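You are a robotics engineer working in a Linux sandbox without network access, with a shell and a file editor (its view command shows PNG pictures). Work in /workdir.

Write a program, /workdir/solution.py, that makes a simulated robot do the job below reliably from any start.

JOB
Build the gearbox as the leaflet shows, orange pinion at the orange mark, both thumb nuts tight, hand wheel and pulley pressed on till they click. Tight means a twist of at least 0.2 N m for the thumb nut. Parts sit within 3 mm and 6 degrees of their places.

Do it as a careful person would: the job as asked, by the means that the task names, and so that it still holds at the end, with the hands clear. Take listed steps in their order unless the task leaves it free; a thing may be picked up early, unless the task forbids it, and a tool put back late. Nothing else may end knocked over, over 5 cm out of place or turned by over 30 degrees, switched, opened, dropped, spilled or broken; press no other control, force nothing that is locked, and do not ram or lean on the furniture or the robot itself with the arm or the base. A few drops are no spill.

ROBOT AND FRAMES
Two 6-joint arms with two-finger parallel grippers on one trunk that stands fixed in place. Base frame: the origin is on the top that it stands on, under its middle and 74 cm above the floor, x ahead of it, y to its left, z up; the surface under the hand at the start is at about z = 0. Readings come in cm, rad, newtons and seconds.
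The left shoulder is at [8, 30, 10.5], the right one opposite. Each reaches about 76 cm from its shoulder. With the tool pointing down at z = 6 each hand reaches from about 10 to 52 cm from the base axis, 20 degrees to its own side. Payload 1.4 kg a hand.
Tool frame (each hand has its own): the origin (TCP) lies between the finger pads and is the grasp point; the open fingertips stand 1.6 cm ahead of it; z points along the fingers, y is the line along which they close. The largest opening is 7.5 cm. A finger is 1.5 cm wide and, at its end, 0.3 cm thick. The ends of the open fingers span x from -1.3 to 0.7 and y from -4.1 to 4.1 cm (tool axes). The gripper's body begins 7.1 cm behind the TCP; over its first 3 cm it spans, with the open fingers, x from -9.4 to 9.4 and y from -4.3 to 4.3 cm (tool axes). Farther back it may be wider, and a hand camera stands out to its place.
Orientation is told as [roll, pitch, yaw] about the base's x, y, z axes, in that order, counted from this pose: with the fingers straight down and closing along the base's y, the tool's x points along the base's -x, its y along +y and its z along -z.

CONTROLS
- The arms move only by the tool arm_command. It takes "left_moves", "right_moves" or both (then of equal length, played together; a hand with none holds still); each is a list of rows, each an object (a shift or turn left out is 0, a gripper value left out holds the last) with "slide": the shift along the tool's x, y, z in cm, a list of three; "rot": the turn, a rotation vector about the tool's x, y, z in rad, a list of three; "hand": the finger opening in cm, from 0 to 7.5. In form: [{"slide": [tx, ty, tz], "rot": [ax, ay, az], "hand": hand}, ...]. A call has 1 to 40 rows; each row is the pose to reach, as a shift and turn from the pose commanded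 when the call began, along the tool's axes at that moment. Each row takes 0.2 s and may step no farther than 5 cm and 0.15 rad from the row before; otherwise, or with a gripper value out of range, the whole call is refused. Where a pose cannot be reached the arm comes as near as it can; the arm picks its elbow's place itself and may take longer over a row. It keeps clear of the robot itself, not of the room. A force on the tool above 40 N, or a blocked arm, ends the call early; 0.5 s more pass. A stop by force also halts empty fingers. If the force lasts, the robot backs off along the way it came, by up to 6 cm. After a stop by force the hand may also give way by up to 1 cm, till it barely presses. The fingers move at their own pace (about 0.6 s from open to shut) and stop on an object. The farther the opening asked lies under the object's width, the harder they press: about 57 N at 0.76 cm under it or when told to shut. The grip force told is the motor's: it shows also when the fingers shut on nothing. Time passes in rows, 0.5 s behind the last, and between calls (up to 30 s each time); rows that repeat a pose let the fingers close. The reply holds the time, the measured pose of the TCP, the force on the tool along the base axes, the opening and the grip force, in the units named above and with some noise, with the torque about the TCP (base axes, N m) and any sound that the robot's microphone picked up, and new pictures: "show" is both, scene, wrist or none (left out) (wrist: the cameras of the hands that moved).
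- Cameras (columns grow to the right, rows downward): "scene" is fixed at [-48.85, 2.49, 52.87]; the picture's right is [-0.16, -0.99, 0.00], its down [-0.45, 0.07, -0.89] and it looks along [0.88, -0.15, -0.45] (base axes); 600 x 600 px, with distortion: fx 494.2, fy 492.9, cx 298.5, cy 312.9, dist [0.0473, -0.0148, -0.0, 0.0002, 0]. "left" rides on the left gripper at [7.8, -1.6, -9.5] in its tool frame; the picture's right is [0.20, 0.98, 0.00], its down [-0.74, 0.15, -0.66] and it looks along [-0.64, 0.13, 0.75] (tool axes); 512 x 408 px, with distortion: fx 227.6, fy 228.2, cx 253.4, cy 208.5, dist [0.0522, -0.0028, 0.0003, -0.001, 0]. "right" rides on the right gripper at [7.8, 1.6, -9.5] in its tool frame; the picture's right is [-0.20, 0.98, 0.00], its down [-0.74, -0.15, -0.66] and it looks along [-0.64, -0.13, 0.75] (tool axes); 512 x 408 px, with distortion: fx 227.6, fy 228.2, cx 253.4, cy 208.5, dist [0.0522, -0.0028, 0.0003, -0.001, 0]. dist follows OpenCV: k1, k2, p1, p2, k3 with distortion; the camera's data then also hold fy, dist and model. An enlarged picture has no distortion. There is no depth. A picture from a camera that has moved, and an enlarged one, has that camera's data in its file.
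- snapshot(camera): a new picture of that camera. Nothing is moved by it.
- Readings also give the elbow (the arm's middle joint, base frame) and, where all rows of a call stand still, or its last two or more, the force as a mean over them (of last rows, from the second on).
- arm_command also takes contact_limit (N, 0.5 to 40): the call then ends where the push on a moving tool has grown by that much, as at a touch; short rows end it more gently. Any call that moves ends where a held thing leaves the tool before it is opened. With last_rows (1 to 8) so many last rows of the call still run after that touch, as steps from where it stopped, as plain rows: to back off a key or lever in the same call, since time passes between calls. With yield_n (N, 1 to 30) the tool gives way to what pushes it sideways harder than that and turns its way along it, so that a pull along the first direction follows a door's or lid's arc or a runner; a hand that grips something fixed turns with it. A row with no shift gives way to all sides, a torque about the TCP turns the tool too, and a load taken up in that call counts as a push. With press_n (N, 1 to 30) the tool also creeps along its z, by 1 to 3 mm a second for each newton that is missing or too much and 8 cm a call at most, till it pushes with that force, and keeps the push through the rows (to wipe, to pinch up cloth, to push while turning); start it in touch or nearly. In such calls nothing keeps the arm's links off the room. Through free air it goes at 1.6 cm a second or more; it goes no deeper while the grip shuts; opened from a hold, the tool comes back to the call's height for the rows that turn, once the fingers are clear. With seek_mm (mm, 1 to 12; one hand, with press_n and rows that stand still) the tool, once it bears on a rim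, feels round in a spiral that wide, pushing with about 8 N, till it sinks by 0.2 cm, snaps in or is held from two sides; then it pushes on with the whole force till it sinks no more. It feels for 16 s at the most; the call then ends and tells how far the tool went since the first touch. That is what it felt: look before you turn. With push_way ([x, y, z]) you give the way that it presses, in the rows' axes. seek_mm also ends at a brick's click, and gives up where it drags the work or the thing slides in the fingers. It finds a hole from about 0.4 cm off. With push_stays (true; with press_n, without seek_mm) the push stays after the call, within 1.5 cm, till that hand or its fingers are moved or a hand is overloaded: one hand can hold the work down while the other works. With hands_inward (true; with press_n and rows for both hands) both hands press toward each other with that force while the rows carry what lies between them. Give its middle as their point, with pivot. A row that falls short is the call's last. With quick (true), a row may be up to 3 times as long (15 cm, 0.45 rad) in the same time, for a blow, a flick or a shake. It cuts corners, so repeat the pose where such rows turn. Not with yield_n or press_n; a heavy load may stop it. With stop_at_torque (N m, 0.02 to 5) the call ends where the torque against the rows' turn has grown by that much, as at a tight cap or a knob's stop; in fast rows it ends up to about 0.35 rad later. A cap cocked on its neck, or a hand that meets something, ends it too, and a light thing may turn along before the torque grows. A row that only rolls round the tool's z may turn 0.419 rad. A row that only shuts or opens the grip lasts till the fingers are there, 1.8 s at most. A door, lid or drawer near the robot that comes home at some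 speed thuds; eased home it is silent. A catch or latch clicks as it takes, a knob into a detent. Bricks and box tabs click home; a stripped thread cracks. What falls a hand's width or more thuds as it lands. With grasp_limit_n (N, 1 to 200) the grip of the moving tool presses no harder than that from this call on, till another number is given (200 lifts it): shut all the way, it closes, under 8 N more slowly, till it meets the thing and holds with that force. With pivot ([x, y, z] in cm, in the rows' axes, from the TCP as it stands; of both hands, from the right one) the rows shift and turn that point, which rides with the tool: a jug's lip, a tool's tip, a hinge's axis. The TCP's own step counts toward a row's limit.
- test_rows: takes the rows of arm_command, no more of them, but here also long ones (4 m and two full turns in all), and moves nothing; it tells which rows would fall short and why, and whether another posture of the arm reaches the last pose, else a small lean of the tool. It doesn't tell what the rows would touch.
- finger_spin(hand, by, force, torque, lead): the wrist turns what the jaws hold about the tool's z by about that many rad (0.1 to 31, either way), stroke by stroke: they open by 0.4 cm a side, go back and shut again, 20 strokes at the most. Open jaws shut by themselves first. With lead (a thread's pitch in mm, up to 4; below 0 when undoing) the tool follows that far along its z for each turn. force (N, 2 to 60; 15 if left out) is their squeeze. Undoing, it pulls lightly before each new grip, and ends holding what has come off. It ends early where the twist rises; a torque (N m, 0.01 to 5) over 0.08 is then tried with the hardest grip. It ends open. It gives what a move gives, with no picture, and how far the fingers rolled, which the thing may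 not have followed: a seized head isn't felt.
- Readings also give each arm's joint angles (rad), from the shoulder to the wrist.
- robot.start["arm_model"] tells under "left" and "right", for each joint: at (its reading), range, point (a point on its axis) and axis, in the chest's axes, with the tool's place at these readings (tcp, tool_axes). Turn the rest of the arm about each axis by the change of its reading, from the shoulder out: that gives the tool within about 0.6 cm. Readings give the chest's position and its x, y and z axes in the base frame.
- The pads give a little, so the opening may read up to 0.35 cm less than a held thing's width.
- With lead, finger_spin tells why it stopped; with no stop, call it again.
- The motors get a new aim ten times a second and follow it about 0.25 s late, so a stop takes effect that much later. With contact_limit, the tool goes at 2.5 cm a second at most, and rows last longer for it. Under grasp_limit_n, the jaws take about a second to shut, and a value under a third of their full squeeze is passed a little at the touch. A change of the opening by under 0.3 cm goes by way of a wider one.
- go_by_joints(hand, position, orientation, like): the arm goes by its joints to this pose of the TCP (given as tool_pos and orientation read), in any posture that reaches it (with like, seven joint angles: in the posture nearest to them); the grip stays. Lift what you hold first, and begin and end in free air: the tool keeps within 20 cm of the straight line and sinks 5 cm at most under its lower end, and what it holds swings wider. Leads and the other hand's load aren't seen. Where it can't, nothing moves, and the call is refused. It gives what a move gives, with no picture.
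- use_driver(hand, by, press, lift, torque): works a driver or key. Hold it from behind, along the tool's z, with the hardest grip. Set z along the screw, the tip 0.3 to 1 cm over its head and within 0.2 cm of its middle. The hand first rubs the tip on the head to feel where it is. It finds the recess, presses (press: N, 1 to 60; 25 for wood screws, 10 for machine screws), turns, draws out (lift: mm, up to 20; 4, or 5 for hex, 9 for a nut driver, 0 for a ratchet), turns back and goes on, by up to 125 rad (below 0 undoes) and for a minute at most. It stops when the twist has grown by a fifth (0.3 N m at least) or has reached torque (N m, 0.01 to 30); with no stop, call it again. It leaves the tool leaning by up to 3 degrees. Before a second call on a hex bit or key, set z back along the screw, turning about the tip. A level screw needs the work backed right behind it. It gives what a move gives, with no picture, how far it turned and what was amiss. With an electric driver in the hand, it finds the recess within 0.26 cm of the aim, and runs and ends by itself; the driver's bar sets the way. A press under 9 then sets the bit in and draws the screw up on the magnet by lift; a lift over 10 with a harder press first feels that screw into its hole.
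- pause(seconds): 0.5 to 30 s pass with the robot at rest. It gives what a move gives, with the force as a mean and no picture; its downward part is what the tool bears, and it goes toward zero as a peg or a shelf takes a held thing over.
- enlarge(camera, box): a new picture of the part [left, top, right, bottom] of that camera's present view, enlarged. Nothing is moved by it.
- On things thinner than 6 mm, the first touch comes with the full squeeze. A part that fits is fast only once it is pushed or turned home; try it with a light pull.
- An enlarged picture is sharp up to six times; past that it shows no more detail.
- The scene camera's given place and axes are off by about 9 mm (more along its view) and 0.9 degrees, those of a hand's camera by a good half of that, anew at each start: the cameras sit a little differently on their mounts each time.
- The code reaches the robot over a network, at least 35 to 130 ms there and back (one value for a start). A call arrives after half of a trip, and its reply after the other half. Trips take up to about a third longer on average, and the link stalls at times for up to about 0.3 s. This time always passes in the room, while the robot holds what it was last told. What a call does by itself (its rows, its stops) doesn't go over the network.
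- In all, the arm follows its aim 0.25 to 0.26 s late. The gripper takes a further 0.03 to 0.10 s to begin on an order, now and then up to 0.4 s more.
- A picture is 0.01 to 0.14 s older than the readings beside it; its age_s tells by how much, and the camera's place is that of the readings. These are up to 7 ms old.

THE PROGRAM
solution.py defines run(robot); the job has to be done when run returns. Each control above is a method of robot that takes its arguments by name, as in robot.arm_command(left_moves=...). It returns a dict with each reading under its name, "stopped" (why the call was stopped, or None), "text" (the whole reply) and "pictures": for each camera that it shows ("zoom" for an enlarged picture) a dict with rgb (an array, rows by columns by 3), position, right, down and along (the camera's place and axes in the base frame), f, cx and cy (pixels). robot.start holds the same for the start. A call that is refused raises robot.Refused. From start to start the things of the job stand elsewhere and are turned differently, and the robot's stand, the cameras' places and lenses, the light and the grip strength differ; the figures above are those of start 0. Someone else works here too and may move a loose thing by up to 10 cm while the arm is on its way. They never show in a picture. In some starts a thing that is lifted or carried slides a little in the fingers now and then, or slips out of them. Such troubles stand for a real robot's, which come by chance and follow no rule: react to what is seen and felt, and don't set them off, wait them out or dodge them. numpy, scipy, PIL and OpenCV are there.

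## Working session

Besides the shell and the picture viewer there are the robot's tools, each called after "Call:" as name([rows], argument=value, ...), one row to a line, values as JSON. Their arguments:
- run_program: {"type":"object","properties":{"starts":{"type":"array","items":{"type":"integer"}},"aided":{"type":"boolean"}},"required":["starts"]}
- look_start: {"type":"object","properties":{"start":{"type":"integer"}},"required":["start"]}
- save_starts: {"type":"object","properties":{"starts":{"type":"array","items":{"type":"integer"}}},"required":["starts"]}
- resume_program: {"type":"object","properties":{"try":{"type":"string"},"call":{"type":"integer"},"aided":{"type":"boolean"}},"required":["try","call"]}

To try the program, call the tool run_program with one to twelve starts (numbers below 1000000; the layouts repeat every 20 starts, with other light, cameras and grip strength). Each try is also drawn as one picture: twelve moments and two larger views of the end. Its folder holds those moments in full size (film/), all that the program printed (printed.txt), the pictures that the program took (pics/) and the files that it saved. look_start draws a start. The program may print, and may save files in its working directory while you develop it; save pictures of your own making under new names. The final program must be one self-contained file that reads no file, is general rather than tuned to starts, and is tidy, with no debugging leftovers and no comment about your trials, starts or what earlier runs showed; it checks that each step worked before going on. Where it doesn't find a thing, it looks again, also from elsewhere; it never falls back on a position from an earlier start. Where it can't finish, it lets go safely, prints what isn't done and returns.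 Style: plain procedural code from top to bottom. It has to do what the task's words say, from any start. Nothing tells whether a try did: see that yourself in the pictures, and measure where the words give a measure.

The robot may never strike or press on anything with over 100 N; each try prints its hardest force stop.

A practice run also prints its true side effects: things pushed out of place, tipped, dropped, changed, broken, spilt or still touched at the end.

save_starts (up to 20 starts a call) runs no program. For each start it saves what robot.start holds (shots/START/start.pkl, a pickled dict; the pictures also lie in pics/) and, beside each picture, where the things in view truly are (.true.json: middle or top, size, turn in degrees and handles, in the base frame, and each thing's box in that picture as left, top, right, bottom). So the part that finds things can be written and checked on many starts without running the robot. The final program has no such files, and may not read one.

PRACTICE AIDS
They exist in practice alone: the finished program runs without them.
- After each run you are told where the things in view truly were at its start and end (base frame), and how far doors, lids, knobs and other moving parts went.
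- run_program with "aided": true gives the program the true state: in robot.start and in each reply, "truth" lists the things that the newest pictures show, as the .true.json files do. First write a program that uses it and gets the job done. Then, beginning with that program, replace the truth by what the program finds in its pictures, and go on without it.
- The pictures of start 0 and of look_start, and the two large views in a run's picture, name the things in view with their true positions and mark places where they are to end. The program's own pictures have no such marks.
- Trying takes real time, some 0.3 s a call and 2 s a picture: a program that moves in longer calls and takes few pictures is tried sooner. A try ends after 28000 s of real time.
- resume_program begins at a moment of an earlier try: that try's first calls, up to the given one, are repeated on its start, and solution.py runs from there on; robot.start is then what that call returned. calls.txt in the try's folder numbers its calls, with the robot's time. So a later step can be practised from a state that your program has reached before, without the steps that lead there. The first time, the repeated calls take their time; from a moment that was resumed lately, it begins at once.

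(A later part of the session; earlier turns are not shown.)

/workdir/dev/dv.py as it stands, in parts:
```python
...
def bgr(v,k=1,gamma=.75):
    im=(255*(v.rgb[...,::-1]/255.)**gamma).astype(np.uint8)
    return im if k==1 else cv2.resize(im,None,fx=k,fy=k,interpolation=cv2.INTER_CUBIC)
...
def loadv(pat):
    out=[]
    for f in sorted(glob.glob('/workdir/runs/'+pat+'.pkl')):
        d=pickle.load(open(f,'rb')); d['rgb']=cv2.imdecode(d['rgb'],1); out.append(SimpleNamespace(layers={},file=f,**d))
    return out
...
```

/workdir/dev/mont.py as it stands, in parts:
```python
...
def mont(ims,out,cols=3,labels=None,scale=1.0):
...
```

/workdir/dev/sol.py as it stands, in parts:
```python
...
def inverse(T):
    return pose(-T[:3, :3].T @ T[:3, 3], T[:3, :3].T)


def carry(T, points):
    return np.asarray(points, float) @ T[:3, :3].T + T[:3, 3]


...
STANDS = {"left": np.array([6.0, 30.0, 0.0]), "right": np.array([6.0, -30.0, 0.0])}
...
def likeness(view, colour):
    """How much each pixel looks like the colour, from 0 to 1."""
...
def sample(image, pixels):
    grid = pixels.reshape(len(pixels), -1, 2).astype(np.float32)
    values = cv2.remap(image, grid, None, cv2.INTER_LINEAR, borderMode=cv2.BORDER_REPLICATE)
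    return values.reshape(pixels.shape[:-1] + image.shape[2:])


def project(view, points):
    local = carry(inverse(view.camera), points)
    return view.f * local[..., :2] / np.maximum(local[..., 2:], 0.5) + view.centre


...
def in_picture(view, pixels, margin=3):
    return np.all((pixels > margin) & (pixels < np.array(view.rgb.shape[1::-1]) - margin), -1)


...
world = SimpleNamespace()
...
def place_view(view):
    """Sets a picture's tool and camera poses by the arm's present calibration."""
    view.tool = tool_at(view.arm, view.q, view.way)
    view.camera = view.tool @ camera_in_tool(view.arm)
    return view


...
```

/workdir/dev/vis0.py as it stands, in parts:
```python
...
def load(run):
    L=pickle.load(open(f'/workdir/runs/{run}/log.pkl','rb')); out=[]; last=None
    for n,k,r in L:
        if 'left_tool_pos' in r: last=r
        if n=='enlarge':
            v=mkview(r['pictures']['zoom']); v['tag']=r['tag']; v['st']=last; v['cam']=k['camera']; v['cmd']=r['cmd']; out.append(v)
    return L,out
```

```bash
cd /workdir; for f in hook aided x2 x3 x4 dv build t7; do echo "--- $f"; cat dev/$f.py; done; ls runs/018_start40 runs/018_start40/v; ls shots | head -30
```

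```text
--- hook
# ---- dev only
import pickle, time, os, sys
np.set_printoptions(precision=2,suppress=True,linewidth=200)
_n=[0]; _calls=[0]; _t=[0]
def say(*a): print('[%d %.0fs]'%(_calls[0],_t[0]),*a,flush=True)
def dlog(*a): print('[%d %.0fs]'%(_calls[0],_t[0]),*a,file=open('dlog.txt','a'))
class Tap:
    def __init__(s,r): s.r=r; s.Refused=r.Refused; s.start=r.start
    def __getattr__(s,name):
        f=getattr(s.r,name)
        def g(**k):
            r=f(**k); _calls[0]+=1; _t[0]=r.get('time',_t[0]); world.last=r
            odd=[l for l in r.get('text','').split('\n') if l.strip() and not l.startswith(('left_','right_','time','chest','left joints','right joints'))]
            if odd and name!='enlarge': dlog('   !!',odd,[k for k in r if not k.startswith(('left','right','chest'))])
            if r.get('truth'): world.truth=r['truth']
            return r
        return g
def keep(view,tag,**extra):
    """saves a view with its calibration for offline work"""
    os.makedirs('v',exist_ok=True); d={k:v for k,v in vars(view).items() if k not in('arm','layers')}
    d['arm']=SimpleNamespace(side=view.arm.side,table=view.arm.table,errors=view.arm.errors.copy(),mount=view.arm.mount,lens=view.arm.lens)
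    d.update(extra,tag=tag); _n[0]+=1
    d['rgb']=cv2.imencode('.png',np.uint8(view.rgb))[1]
    pickle.dump(d,open('v/%04d_%s.pkl'%(_n[0],tag.replace(' ','_')),'wb'))
--- aided
KINDS={'steel axle':AXLE,'short spacer':SPACER,'pillar sleeve':SLEEVE,'input pinion':PINION,'double gear':DOUBLE_GEAR,'output gear':OUTPUT_GEAR,'acrylic cover':COVER,'thumb nut':NUT,'hand wheel':WHEEL,'pulley':PULLEY,'gearbox base':BASE}
def kind_of(n):
    return KINDS.get(n) or (PULLEY if 'pulley' in n else None)
def add_truth(T):
    for t in T:
        k=kind_of(t['name'])
        if k is None: say('unknown',t); continue
        if any(o.kind is k and length(o.pose[:2,3]-t['centre'][:2])<1.5 for o in world.things): continue
        if sum(o.kind is k for o in world.things)>={AXLE.name:4,SPACER.name:4,SLEEVE.name:2,DOUBLE_GEAR.name:2,NUT.name:2}.get(k.name,1): continue
        world.things.append(SimpleNamespace(kind=k,pose=upright(*t['centre'][:2],{AXLE.name:.4,COVER.name:1.6}.get(k.name,0),t['yaw']*DEG),state='loose'))
def aided_world(robot):
    world.robot=Tap(robot); st=robot.start; world.arms=[make_arm(h,st) for h in('left','right')]; world.boards=[]; world.things=[]; world.seats=leaflet_steps()
    B=[t for t in st['truth'] if t['name']=='gearbox base'][0]
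    add_truth(st['truth'])
    for s,L in pickle.load(open('/workdir/dev/lay.pkl','rb')).items():
        if ('gearbox base',round(B['centre'][0]),round(B['centre'][1])) in L: add_truth(L.values())
    world.base=[t for t in world.things if t.kind is BASE][0]; world.base.state='fixed'
    ax=[t for t in world.things if t.kind is AXLE]; R=ax[0].pose.copy(); R[:3,3]=np.mean([a.pose[:3,3] for a in ax],0)*(1,1,0)
    c=[t for t in world.things if t.kind is COVER][0]; P=shifted(c.pose,(0,0,-1.6))
    world.things+=[SimpleNamespace(kind=RACK,pose=R,state='fixed'),SimpleNamespace(kind=REST,pose=P,state='fixed')]
    if carry(inverse(P),world.base.pose[:3,3])[1]>0: P=P@upright(0,0,0,np.pi)
    world.boards=[SimpleNamespace(pose=P@pose((0,4.5,0)),half=22,lean=22*DEG,height=30)]
    for arm in world.arms:
        vs=study_base(arm)
        if not vs: continue
        learn_table_colour(arm,vs); find_fingers(arm,vs); calibrate()
        dlog(arm.side,len(vs),len(arm.base_views),arm.errors[:21]/DEG,arm.errors[21:])
    g=np.mean([t.pose[:3,3] for t in world.things if t.kind in(DOUBLE_GEAR,OUTPUT_GEAR,NUT,WHEEL)],0); arm=min(world.arms,key=lambda a:length(g-STANDS[a.side]))
    for j in list(viewpoints(arm,g,(26,30),yaws=(0,)))[:1]:
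        travel(arm,j)
        for box in([0,0,260,205],[250,0,512,205],[128,60,384,265]):
            world.robot.enlarge(camera=arm.side,box=box); add_truth(world.truth)
    say(sorted(t.kind.name for t in world.things))
def save_state():
    pickle.dump((world.arms,[(t.kind.name,t.pose,t.state) for t in world.things],world.boards),open('state%d.pkl'%_calls[0],'wb'))
def load_state(robot,f):
    world.robot=Tap(robot); world.arms,T,world.boards=pickle.load(open('/workdir/runs/'+f,'rb')); world.seats=leaflet_steps()
    K={k.name:k for k in (BASE,RACK,REST,AXLE,SPACER,SLEEVE,PINION,DOUBLE_GEAR,OUTPUT_GEAR,COVER,NUT,WHEEL,PULLEY)}
    world.things=[SimpleNamespace(kind=K[n],pose=p,state=s) for n,p,s in T]; world.base=[t for t in world.things if t.kind is BASE][0]
    for arm in world.arms:
        if arm.held: arm.held=[t for t in world.things if t.state=='held'][0]
    for s in world.seats:
        for t in world.things:
            if t.kind is s.kind and t.state=='built' and length(t.pose[:3,3]-seat_pose(s)[:3,3])<.3: s.thing=t
    note_readings(robot.start)
--- x2
def run(robot):
    aided_world(robot)
    for k in (WHEEL,PULLEY,NUT):
        for t in [t for t in world.things if t.kind is k][:1]:
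            p=t.pose[:3,3]+(0,0,1); arm=min(world.arms,key=lambda a:length(p-STANDS[a.side])); js=list(viewpoints(arm,p,(15,17,21),lowest=6.5))
            for j in (js[0],max(js,key=lambda j:abs(j-js[0]).sum())) if js else ():
                try: travel(arm,j); keep(look(arm,[p],3.5),k.name,guess=t.pose)
                except Trouble as e: say(e)
    for seat in world.seats[:15]:
        dlog('==',seat.label); t0=time.process_time()
        plans=[(best_grip(arm,t,seat_pose(seat),stroke(seat)),t) for t in world.things if t.kind is seat.kind and t.state=='loose' for arm in world.arms]
        plan,thing=min(plans,key=lambda p:p[0].cost); arm=plan.arm
        dlog('plan',arm.side,'cost %.2f'%plan.cost,'cpu %.1f'%(time.process_time()-t0))
        if plan.cost==np.inf: say('no plan',seat.label); return
        try:
            pick(plan,thing); base,mouth=set_in(arm,seat); z=push_home(arm,seat,base); let_go(arm,'built'); seat.thing=thing; thing.pose=seat_pose(seat)
            keep(look(arm,carry(thing.pose,thing.kind.hull),2),'after '+seat.label)
            say(seat.label,'%.2f'%z)
        except Trouble as e:
            say(seat.label,e); break
    say('cpu',time.process_time())
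--- x3
def turning_spins(arm,T,grip):
    hand,columns,runs=hand_balls(arm,3.6,False),all_columns([t for t in world.things if t.kind is NUT]),[[]]
    for spin in np.arange(4*np.pi,0,-0.1):
        tool=T@upright(0,0,0,spin)@inverse(grip); j=joints_for(arm,shifted(tool,(0,0,1)),.06)
        if j is not None and j[2]>-1.0 and room_at(arm,joints_for(arm,tool,-.1),hand,columns)[0]>.25: runs[-1].append(spin)
        elif runs[-1]: runs.append([])
    best=max(runs,key=len); k=max(0,(len(best)-30)//2)
    return best[k:k+30]
def run(robot):
    load_state(robot,'013_start8/state4.pkl'); arm=world.arms[1]; seat=world.seats[15]; S=arm.side; arm.aim=arm.q+BAND_MIDDLE; arm.way=np.zeros(6)
    T=upright(28.55,-2.02,5.95); grip=grip_of(NUT,0); spins=turning_spins(arm,upright(28.61,-2.26,6.66),grip)
    def tool(s,dz=0): return shifted(T@upright(0,0,0,s)@inverse(grip),(0,0,dz))
    for n in range(4):
        v=look(arm,[T[:3,3]+(0,0,.5)],5); r=fit(v,NUT.shape,T,(.004,.004,.001,.2,.2,.03),.3); T[:3,3]=r.pose[:3,3]; settle(arm,tool(spins[0])); keep(v,'s')
        set_fingers(arm,3.6 if n==0 else 0); big=0
        for s in np.arange(spins[0],spins[-1],-.1):
            r=follow(arm,[joints_for(arm,tool(s),-.1)],touching=True); dlog(n,'%.2f %.2f'%(spins[0]-s,wrap(heading(tool(spins[0]))-heading(tool_now(arm)))),(tool_now(arm)-tool(s))[:3,3]*10,r[S+'_wrist_force'],r[S+'_wrist_torque'],r['stopped'])
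            big+=r[S+'_wrist_torque'][2]>.3
            if big>7 or r['stopped']: break
        set_fingers(arm,3.6); follow(arm,[joints_for(arm,tool(k),-.1) for k in np.arange(s,spins[0]+.01,.1)])
        if big>7: break
    keep(look(arm,[T[:3,3]+(0,0,.5)],5),'e'); slide_to(arm,shifted(tool_now(arm),(0,0,3)))
--- x4
def run(robot):
    world.robot=Tap(robot); st=robot.start; world.arms=[make_arm(h,st) for h in('left','right')]; world.boards=[]; world.things=[]; world.seats=leaflet_steps()
    TR={}
    def note():
        for t in world.truth: TR[(t['name'],round(t['centre'][0]),round(t['centre'][1]))]=t
    def go(arm,q):
        r=follow(arm,paced(arm,[true_joints(arm),np.array(q)*DEG]),WIDEST)
        if r['stopped'] or np.abs(true_joints(arm)-np.array(q)*DEG).max()>3*DEG: say('blocked',arm.side,q,true_joints(arm)/DEG,r['stopped'])
    for arm in world.arms: go(arm,[arm.q[0]/DEG,-30,20,-6,0,0])
    for arm in world.arms:
        sg=1 if arm.side=='left' else -1; s0=arm.home[0]/DEG*sg; sw=np.linspace(s0,-100,int(np.ceil((s0+100)/36))+1)*sg
        for s in sw:
            go(arm,[s,-33,8,-6,0,0]); keep(look(arm),'far'); note()
            for box in([0,0,280,223],[232,0,512,223]):
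                keep(make_view(arm,world.robot.enlarge(camera=arm.side,box=box)['pictures']['zoom']),'zoom'); note()
            world.robot.enlarge(camera=arm.side,box=[216,190,296,254]); note()
        for s in sw[::-1]:
            go(arm,[s,-30,24,-6,0,0]); keep(look(arm),'near'); note()
    B=[t for t in TR.values() if t['name']=='gearbox base'][0]
    add_truth([t for t in TR.values() if kind_of(t['name'])]); world.base=[t for t in world.things if t.kind is BASE][0]
    for t in TR.values():
        if 'leaflet' in t['name']:
            P=upright(*t['centre'][:2],0,t['yaw']*DEG)
            if carry(inverse(P),world.base.pose[:3,3])[1]>0: P=P@upright(0,0,0,np.pi)
            world.boards.append(SimpleNamespace(pose=P@pose((0,-7,0)),half=22,lean=22*DEG,height=28))
    for arm in world.arms:
        vs=study_base(arm)
        if vs: learn_table_colour(arm,vs); find_fingers(arm,vs); calibrate()
        for v in vs: keep(v,'base')
    pickle.dump((world.arms,world.base.pose,TR),open('cal.pkl','wb'))
    say([len(a.base_views) for a in world.arms])
--- dv
# offline helpers
import sys,glob,pickle,time
sys.path.insert(0,'/workdir/dev')
for _f in sorted(glob.glob('/workdir/src/*.py')): exec(compile(open(_f).read(),_f,'exec'))
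from mont import mont
np.set_printoptions(precision=3,suppress=True,linewidth=170)
def bgr(v,k=1,gamma=.75):
    im=(255*(v.rgb[...,::-1]/255.)**gamma).astype(np.uint8)
    return im if k==1 else cv2.resize(im,None,fx=k,fy=k,interpolation=cv2.INTER_CUBIC)
def dots(im,uv,col=(0,0,255),k=1,r=12):
    for x,y in uv:
        if abs(x)<1e4 and abs(y)<1e4: cv2.circle(im,(int(((x+.5)*k-.5)*16),int(((y+.5)*k-.5)*16)),r,col,-1,cv2.LINE_AA,4)
    return im
def loadv(pat):
    out=[]
    for f in sorted(glob.glob('/workdir/runs/'+pat+'.pkl')):
        d=pickle.load(open(f,'rb')); d['rgb']=cv2.imdecode(d['rgb'],1); out.append(SimpleNamespace(layers={},file=f,**d))
    return out
ALLK={k.name:k for k in (BASE,RACK,REST,AXLE,SPACER,SLEEVE,PINION,DOUBLE_GEAR,OUTPUT_GEAR,COVER,NUT,WHEEL,PULLEY)}
def keep(*a,**k): pass
def dlog(*a): pass
say=dlog
--- build
import sys,glob,re
src=''.join(open(f).read() for f in sorted(glob.glob('/workdir/src/*.py')))
clean=''.join(l for l in src.splitlines(True) if not l.rstrip().endswith('#D'))
open('/workdir/dev/sol.py','w').write(clean)
if not sys.argv[1:]: src=clean
for f in sys.argv[1:]: src+='\n\n'+open(f).read()
open('/workdir/solution.py','w').write(src)
compile(src,'s','exec'); print(src.count('\n'),'lines')
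--- t7
exec(open('/workdir/dev/dv.py').read())
def say(*a): print(*a)
dlog=say
class Tap:
    def __init__(s,r): pass
exec(open('/workdir/dev/aided.py').read())
study_base=lambda arm:[]
viewpoints=lambda *a,**k:[]
for s in map(int,sys.argv[1:]):
    st=pickle.load(open('/workdir/shots/%d/start.pkl'%s,'rb'))
    if 'truth' not in st: st['truth']=list(pickle.load(open('/workdir/dev/lay.pkl','rb'))[s%20].values())
    say=lambda *a:None
    aided_world(SimpleNamespace(start=st)); out=[]; t0=time.process_time()
    for seat in world.seats:
        plans=[(best_grip(arm,t,seat_pose(seat),stroke(seat)),t) for t in world.things if t.kind is seat.kind and t.state=='loose' for arm in world.arms]
        if not plans: continue
        plan,thing=min(plans,key=lambda p:p[0].cost)
        out.append('%s%s%.1f'%(seat.kind.name[:3],plan.arm.side[0].upper(),plan.cost)+('' if plan.cost==np.inf else '/%.0f'%(np.arccos(-plan.grip[2,2])/DEG)))
        thing.state='built'; thing.pose=seat_pose(seat); seat.thing=thing
    print(s,' '.join(out),'cpu %.0f'%(time.process_time()-t0))
runs/018_start40:
cal.pkl
calls.txt
film
film.png
pics
printed.txt
solution.py
v

runs/018_start40/v:
0001_far.pkl
0002_zoom.pkl
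0003_zoom.pkl
0004_far.pkl
0005_zoom.pkl
0006_zoom.pkl
0007_far.pkl
0008_zoom.pkl
0009_zoom.pkl
0010_far.pkl
0011_zoom.pkl
0012_zoom.pkl
0013_near.pkl
0014_near.pkl
0015_near.pkl
0016_near.pkl
0017_far.pkl
0018_zoom.pkl
0019_zoom.pkl
0020_far.pkl
0021_zoom.pkl
0022_zoom.pkl
0023_far.pkl
0024_zoom.pkl
0025_zoom.pkl
0026_far.pkl
0027_zoom.pkl
0028_zoom.pkl
0029_near.pkl
0030_near.pkl
0031_near.pkl
0032_near.pkl
0033_base.pkl
0034_base.pkl
0035_base.pkl
0036_base.pkl
0037_base.pkl
0038_base.pkl
0039_base.pkl
0040_base.pkl
0041_base.pkl
0042_base.pkl
0043_base.pkl
0044_base.pkl
0045_base.pkl
0046_base.pkl
0047_base.pkl
0048_base.pkl
0
1
10
11
12
13
14
15
16
17
18
19
2
20
21
22
23
24
25
26
27
28
29
3
30
31
32
33
34
35
```

View /workdir/start0/pics/000_scene.png

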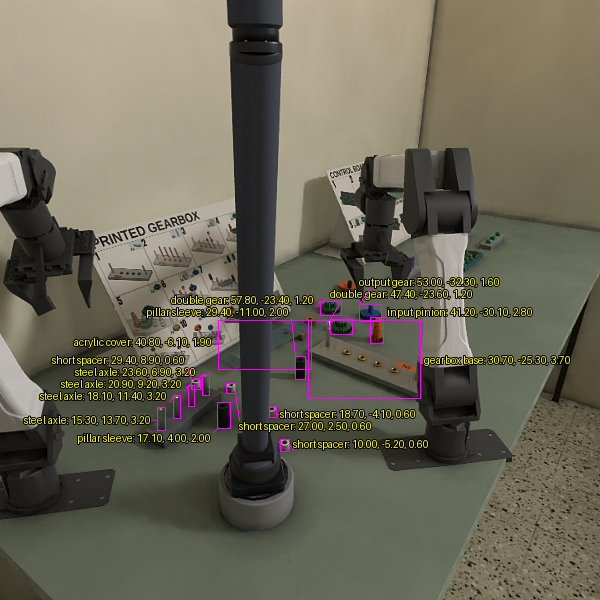

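```bash
cd /workdir; cat dev/mont.py; cat > dev/s0.py <<'E'
exec(open('/workdir/dev/dv.py').read())
def load_survey(s):
    arms,base,TR=pickle.load(open('/workdir/runs/018_start%d/cal.pkl'%s,'rb'))
    world.arms=arms; vs=loadv('018_start%d/v/*'%s)
    for v in vs:
        v.arm=[a for a in arms if a.side==v.arm.side][0]; v.raw=v.camera; place_view(v)
    return vs,base,TR
E
cat > /tmp/a.py <<'E'
exec(open('/workdir/dev/s0.py').read())
s=int(sys.argv[1]); vs,base,TR=load_survey(s)
for k,t in TR.items(): print(t['name'],np.round(t['centre'],1),t['yaw'],t.get('size'))
ims=[bgr(v) for v in vs if v.tag=='far']
print([v.rgb.shape for v in vs[:3]],[v.f for v in vs[:3]],[np.round(v.camera[:3,3]) for v in vs if v.tag in('far','near')])
cv2.imwrite('/tmp/m.png',mont(ims,4,400))
E
python3 /tmp/a.py 40
```

```text
import sys,cv2,numpy as np
def mont(ims,out,cols=3,labels=None,scale=1.0):
    H=max(i.shape[0] for i in ims); W=max(i.shape[1] for i in ims)
    rows=(len(ims)+cols-1)//cols
    M=np.zeros((H*rows,W*cols,3),np.uint8)
    for k,i in enumerate(ims):
        if i.ndim==2: i=cv2.cvtColor(i,cv2.COLOR_GRAY2BGR)
        r,c=divmod(k,cols); M[r*H:r*H+i.shape[0],c*W:c*W+i.shape[1]]=i
        if labels: cv2.putText(M,str(labels[k]),(c*W+4,r*H+16),0,0.5,(0,255,255),1)
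    if scale!=1: M=cv2.resize(M,None,fx=scale,fy=scale,interpolation=cv2.INTER_AREA)
    cv2.imwrite(out,M)
if __name__=='__main__':
    fs=sys.argv[3:]
    mont([cv2.imread(f) for f in fs],sys.argv[1],int(sys.argv[2]),[f.split('/')[-1] for f in fs])
gearbox base [ 30.7 -25.3   3.7] 43.0 [24.4, 8.0, 7.4]
steel axle [15.3 13.7  3.2] -39.0 [0.8, 0.8, 5.6]
steel axle [18.1 11.4  3.2] -39.0 [0.8, 0.8, 5.6]
steel axle [20.9  9.2  3.2] -39.0 [0.8, 0.8, 5.6]
steel axle [23.6  6.9  3.2] -39.0 [0.8, 0.8, 5.6]
short spacer [18.7 -4.1  0.6] -7.0 [1.6, 1.6, 1.2]
short spacer [29.4  8.9  0.6] 175.0 [1.6, 1.6, 1.2]
short spacer [27.   2.5  0.6] 134.0 [1.6, 1.6, 1.2]
pillar sleeve [ 29.4 -11.    2. ] 107.0 [2.0, 2.0, 4.0]
pillar sleeve [17.1  4.   2. ] -80.0 [2.0, 2.0, 4.0]
input pinion [ 41.2 -30.1   2.8] -1.0 [2.8, 2.8, 5.6]
double gear [ 47.4 -23.6   1.2] -53.0 [5.2, 5.2, 2.4]
double gear [ 57.8 -23.4   1.2] -55.0 [5.2, 5.2, 2.4]
output gear [ 53.  -32.3   1.6] 167.0 [5.2, 5.2, 3.2]
acrylic cover [40.8 -6.1  1.9] -50.0 [23.2, 5.0, 0.5]
thumb nut [ 51.4 -17.1   0.7] -4.0 [2.6, 2.6, 1.4]
short spacer [10.  -5.2  0.6] 32.0 [1.6, 1.6, 1.2]
[(410, 512, 3), (410, 512, 3), (410, 512, 3)] [237.7, 434.2, 434.2] [array([11., 28., 31.]), array([ 9., 26., 30.]), array([ 6., 25., 31.]), array([ 3., 25., 30.]), array([ 3., 26., 26.]), array([ 6., 25., 26.]), array([ 8., 26., 26.]), array([10., 28., 26.]), array([ 11., -29.,  30.]), array([ 10., -26.,  30.]), array([  7., -24.,  30.]), array([  4., -25.,  30.]), array([  4., -25.,  25.]), array([  6., -26.,  25.]), array([  9., -26.,  25.]), array([ 10., -29.,  25.])]Traceback (most recent call last):
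  File "/tmp/a.py", line 6, in <module>
    cv2.imwrite('/tmp/m.png',mont(ims,4,400))
                             ~~~~^^^^^^^^^^^
  File "/workdir/dev/mont.py", line 11, in mont
    cv2.imwrite(out,M)
    ~~~~~~~~~~~^^^^^^^
cv2.error: OpenCV(4.12.0) :-1: error: (-5:Bad argument) in function 'imwrite'
> Overload resolution failed:
>  - Expected 'filename' to be a str or path-like object
>  - Expected 'filename' to be a str or path-like object
```

```bash
cd /workdir; cat > /tmp/a.py <<'E'
exec(open('/workdir/dev/s0.py').read())
s=int(sys.argv[1]); vs,base,TR=load_survey(s)
ims=[bgr(v) for v in vs if v.tag==sys.argv[2]]
mont(ims,'/tmp/m.png',4)
E
python3 /tmp/a.py 40 far; cp /tmp/m.png /tmp/m1.png; python3 /tmp/a.py 40 near
```

```text
(no output)
```

View /tmp/m1.png

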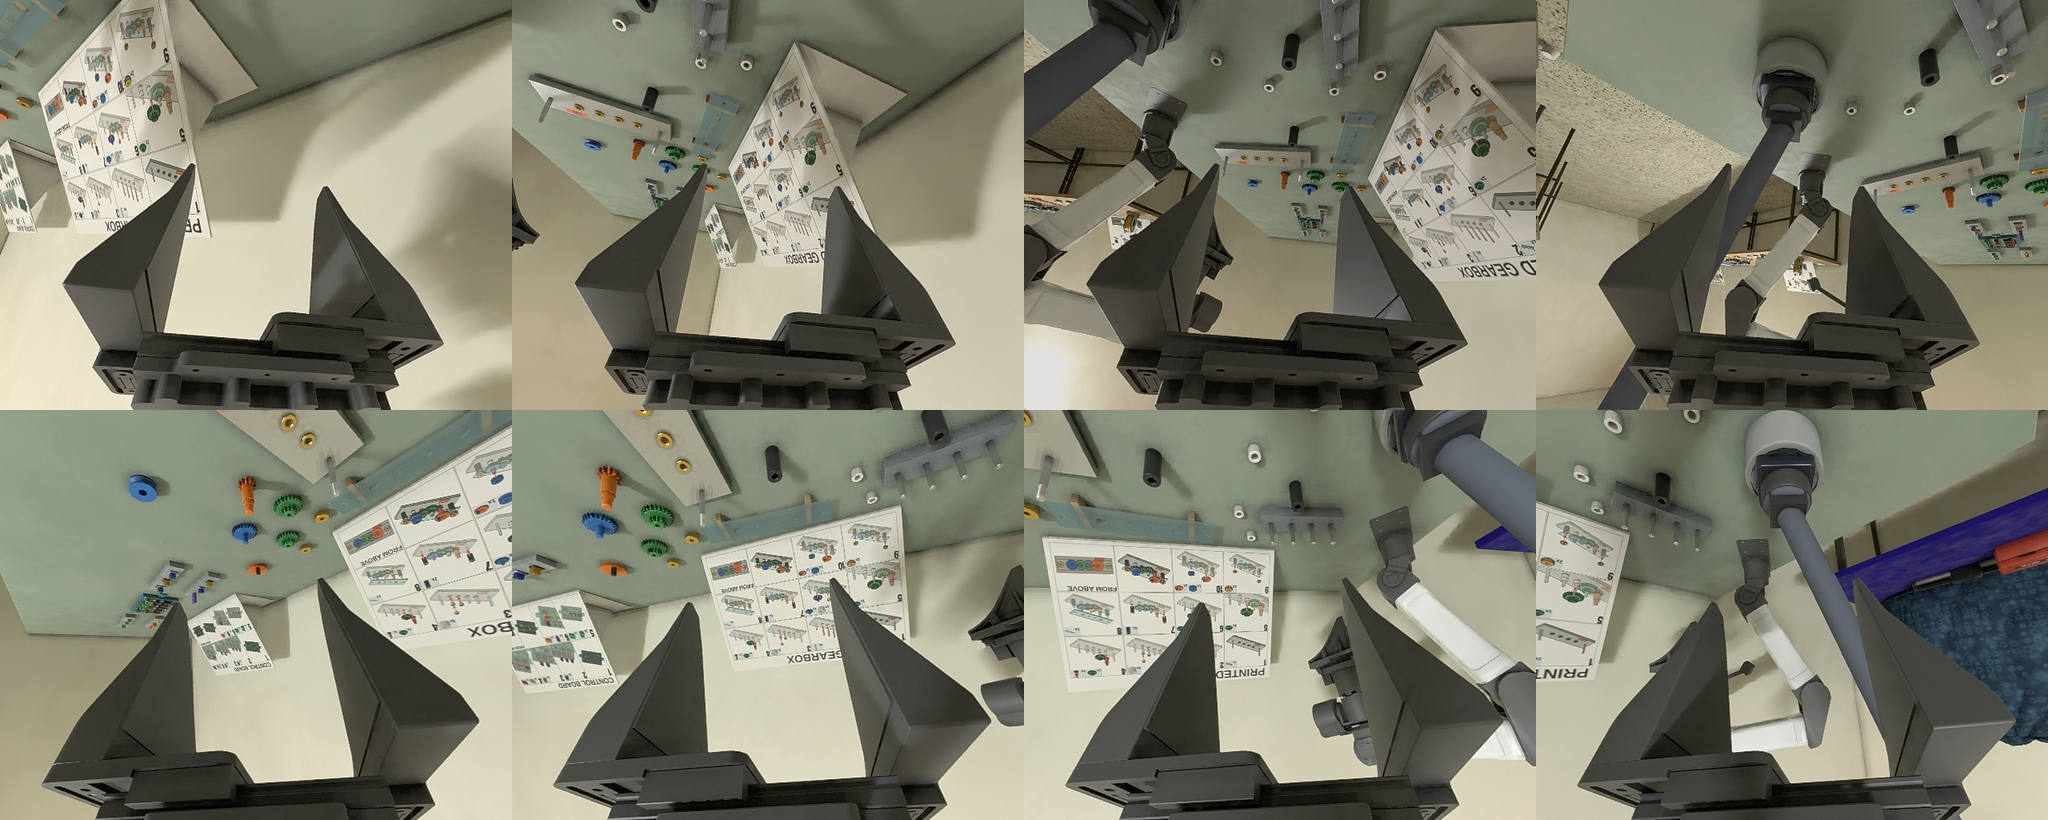

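View /tmp/m.png

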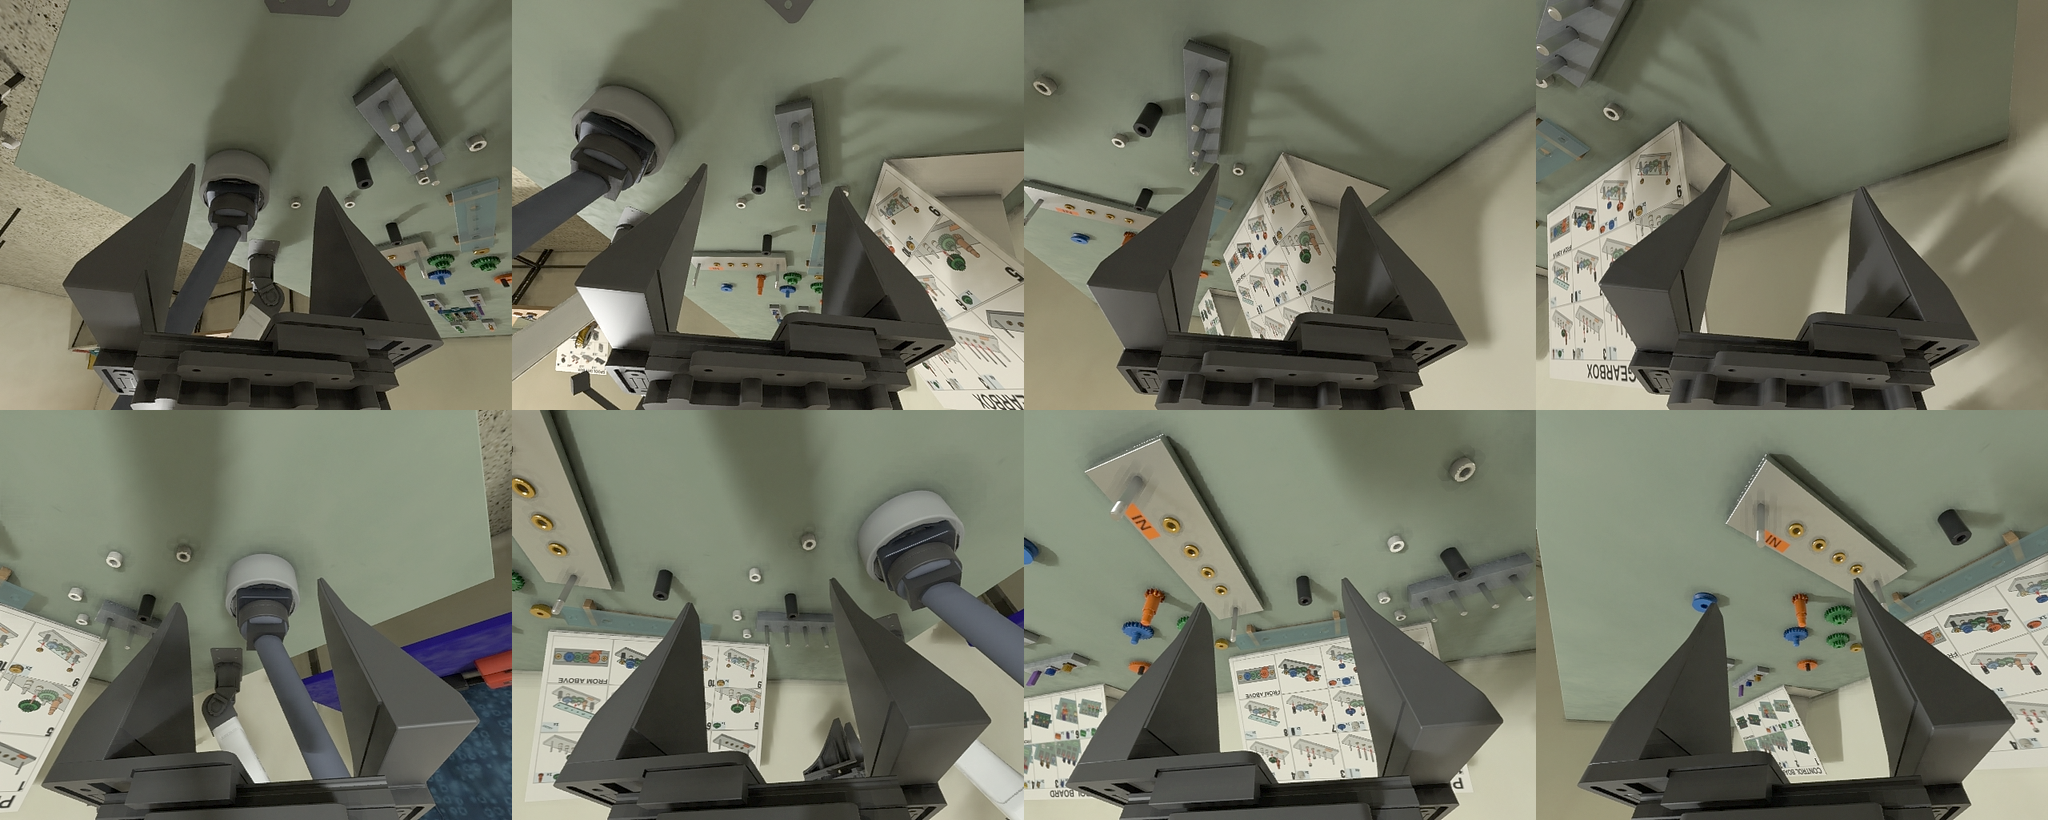

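```bash
cd /workdir; for s in 40 41 42 43 44 45 46 50 53 55 56 59; do echo -n "$s: "; tail -1 runs/018_start$s/printed.txt; done; cat > /tmp/a.py <<'E'
exec(open('/workdir/dev/s0.py').read())
ims=[]
for s in range(20):
    f=glob.glob('/workdir/shots/%d/pics/*scene.png'%s)
    if not f: f=glob.glob('/workdir/shots/%d/pics/*scene.png'%(s+20))
    ims.append(cv2.resize(cv2.imread(f[0]),(400,400),interpolation=cv2.INTER_AREA))
mont(ims,'/tmp/m.png',5,list(range(20)))
E
python3 /tmp/a.py
```

```text
40: [92 102s] [5, 8]
41: [92 114s] [8, 8]
42: [92 100s] [5, 8]
43: [92 104s] [5, 8]
44: [86 96s] [6, 7]
45: [93 108s] [6, 8]
46: [93 115s] [8, 8]
50: [93 110s] [3, 8]
53: [90 98s] [7, 8]
55: [92 116s] [8, 8]
56: [87 87s] [5, 7]
59: [95 102s] [8, 3]
```

View /tmp/m.png

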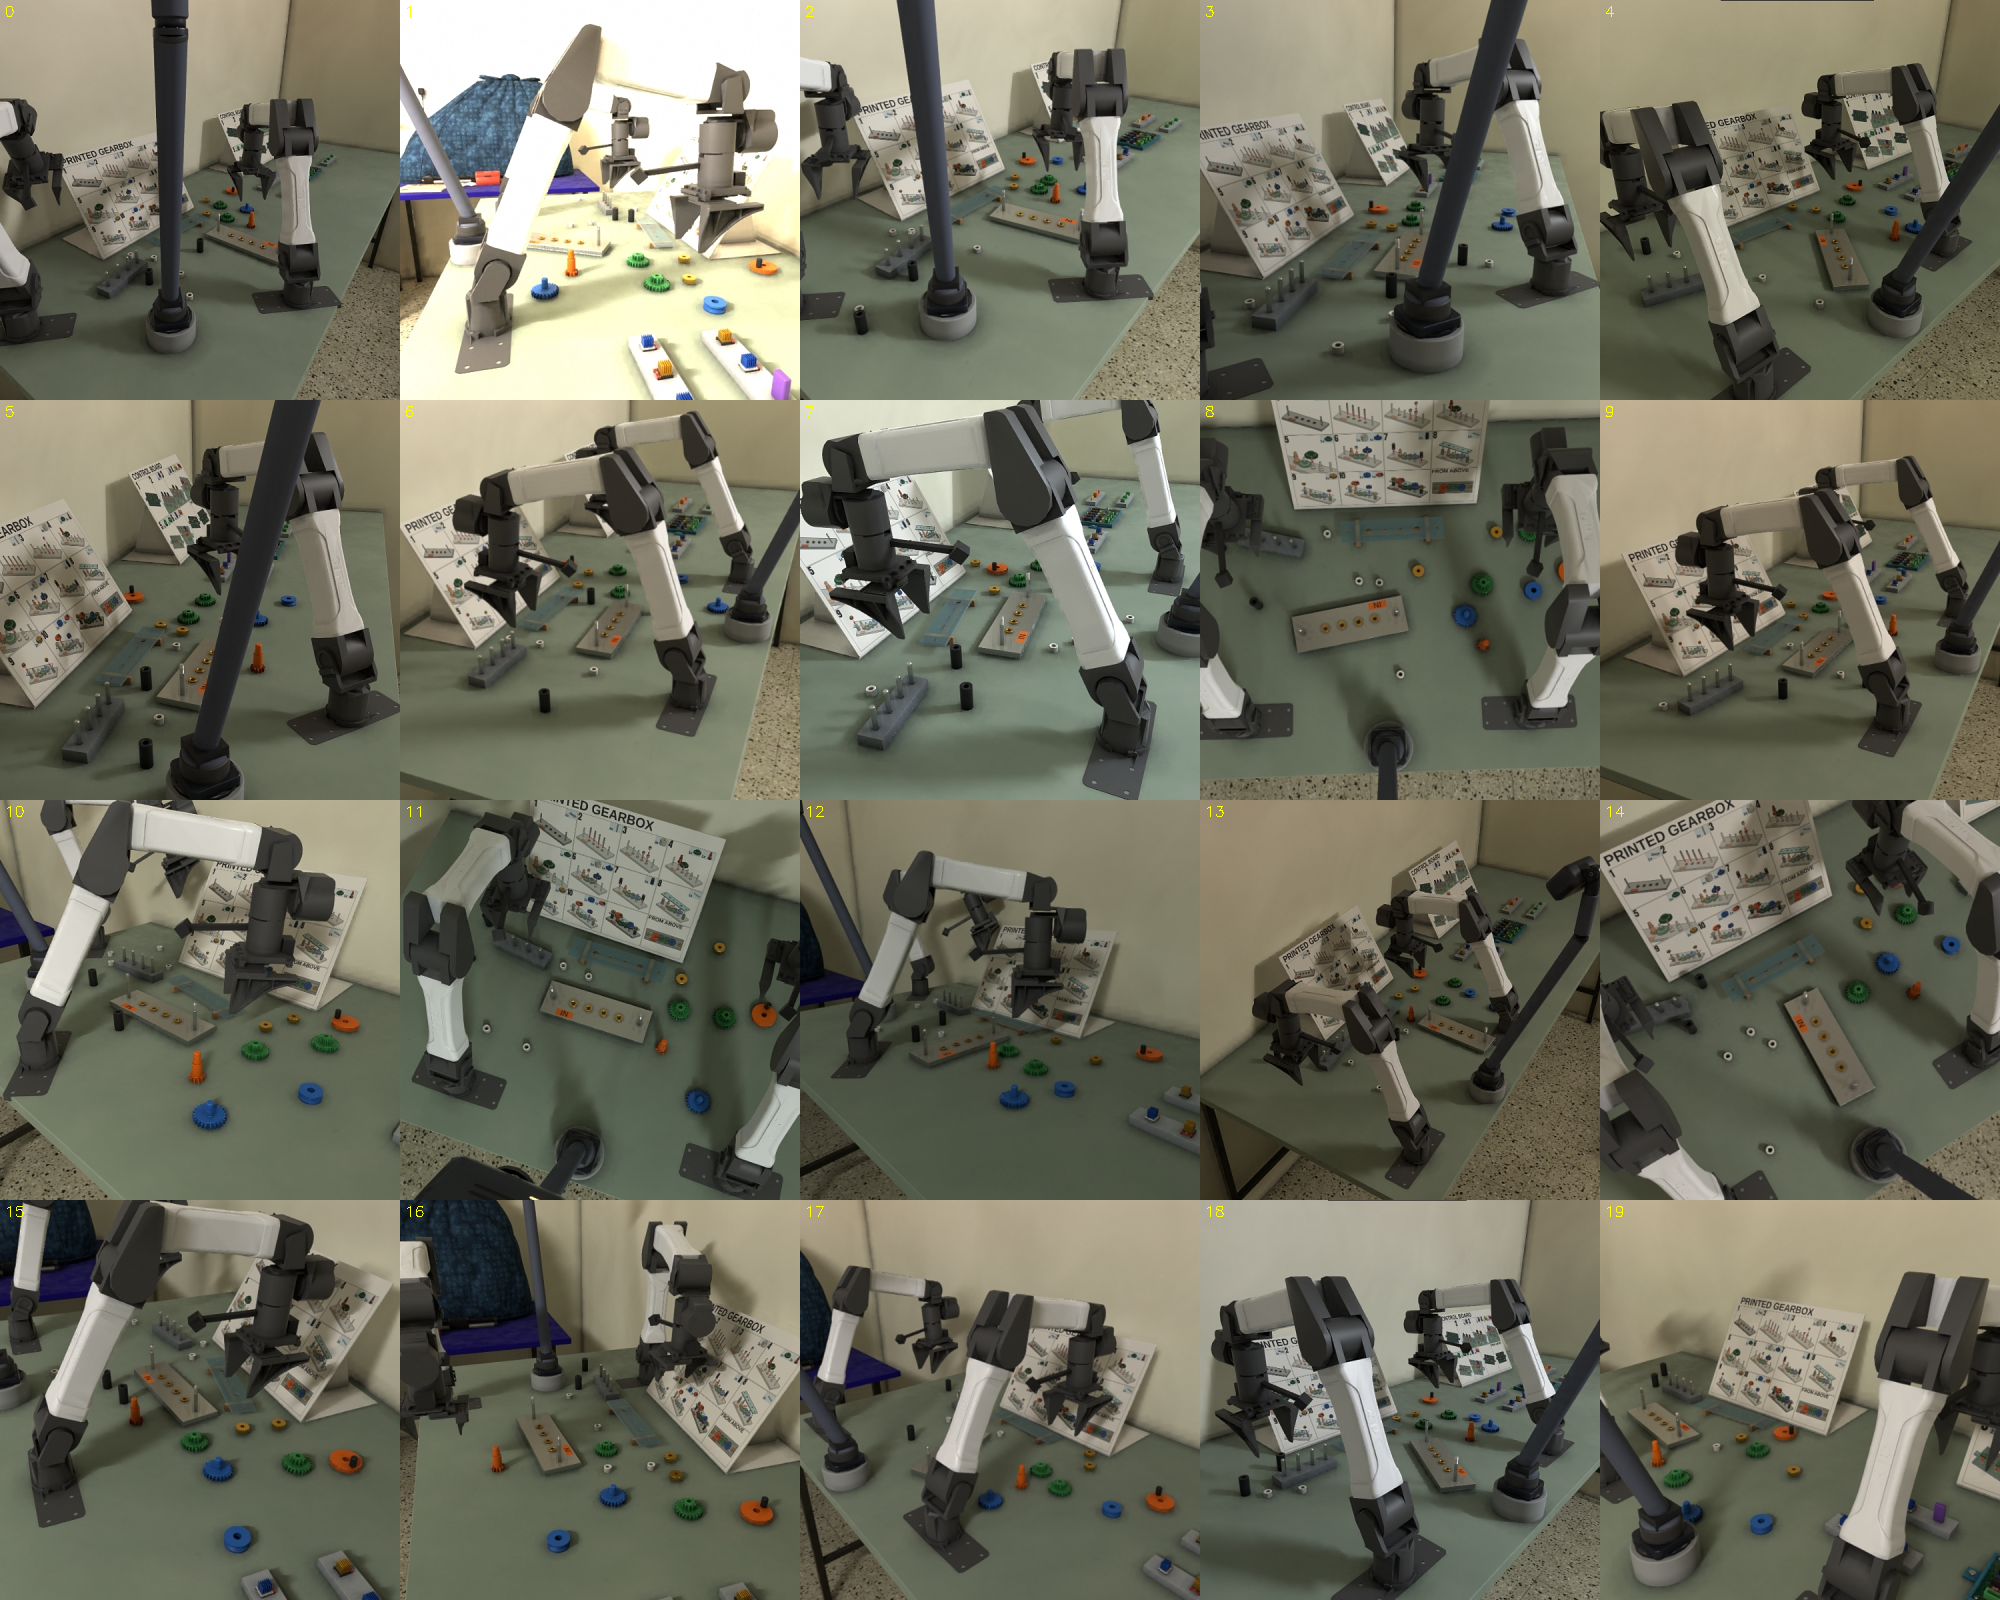

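```bash
cd /workdir; cat > /tmp/a.py <<'E'
exec(open('/workdir/dev/s0.py').read())
ims=[]
xs=np.arange(90,-20,-.25); ys=np.arange(70,-70,-.25)
G=np.stack(np.broadcast_arrays(xs[:,None],ys[None],0.),-1)
for s in (40,41,42,43,44,45,46,50,53,55,56,59):
    vs,base,TR=load_survey(s)
    best=np.zeros(G.shape[:2]); im=np.zeros(G.shape,np.uint8); tab=np.zeros(G.shape[:2]); 
    for v in vs:
        if v.tag not in('far','near'): continue
        px=project(v,G); ok=in_picture(v,px)&(carry(inverse(v.camera),G)[...,2]>1)
        t=sample(likeness(v,'table'),px)*ok
        w=(ok*(1+5*t)*(px[...,1]<190)+.1*ok)/np.linalg.norm(G-v.camera[:3,3],axis=2)
        m=w>best; best[m]=w[m]; im[m]=sample(bgr(v),px)[m]
    for t in TR.values():
        if 'leaflet' in t['name'] or 'cover' in t['name']:
            print(s,t['name'],t['centre'],t['yaw'],t['size'])
    for S in STANDS.values(): cv2.circle(im,(int((70-S[1])*4),int((90-S[0])*4)),72,(0,0,255))
    ims.append(im)
mont(ims,'/tmp/m.png',4,(40,41,42,43,44,45,46,50,53,55,56,59),.9)
E
python3 /tmp/a.py
```

```text
40 acrylic cover [40.8, -6.1, 1.9] -50.0 [23.2, 5.0, 0.5]
41 acrylic cover [46.5, 3.8, 1.9] -97.0 [23.2, 5.0, 0.5]
42 acrylic cover [40.3, -6.4, 1.9] -45.0 [23.2, 5.0, 0.5]
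43 acrylic cover [33.7, -4.1, 1.9] -45.0 [23.2, 5.0, 0.5]
44 acrylic cover [43.5, -1.4, 1.9] -94.0 [23.2, 5.0, 0.5]
45 acrylic cover [40.3, -6.4, 1.9] -45.0 [23.2, 5.0, 0.5]
46 acrylic cover [45.4, 6.7, 1.9] -92.0 [23.2, 5.0, 0.5]
50 acrylic cover [36.4, -7.9, 1.9] -57.0 [23.2, 5.0, 0.5]
53 acrylic cover [43.3, -10.7, 1.9] -89.0 [23.2, 5.0, 0.5]
55 acrylic cover [45.6, -13.8, 1.9] -99.0 [23.2, 5.0, 0.5]
56 acrylic cover [31.0, 13.9, 1.9] -1.0 [23.2, 5.0, 0.5]
59 acrylic cover [41.3, 29.7, 1.9] -85.0 [23.2, 5.0, 0.5]
```

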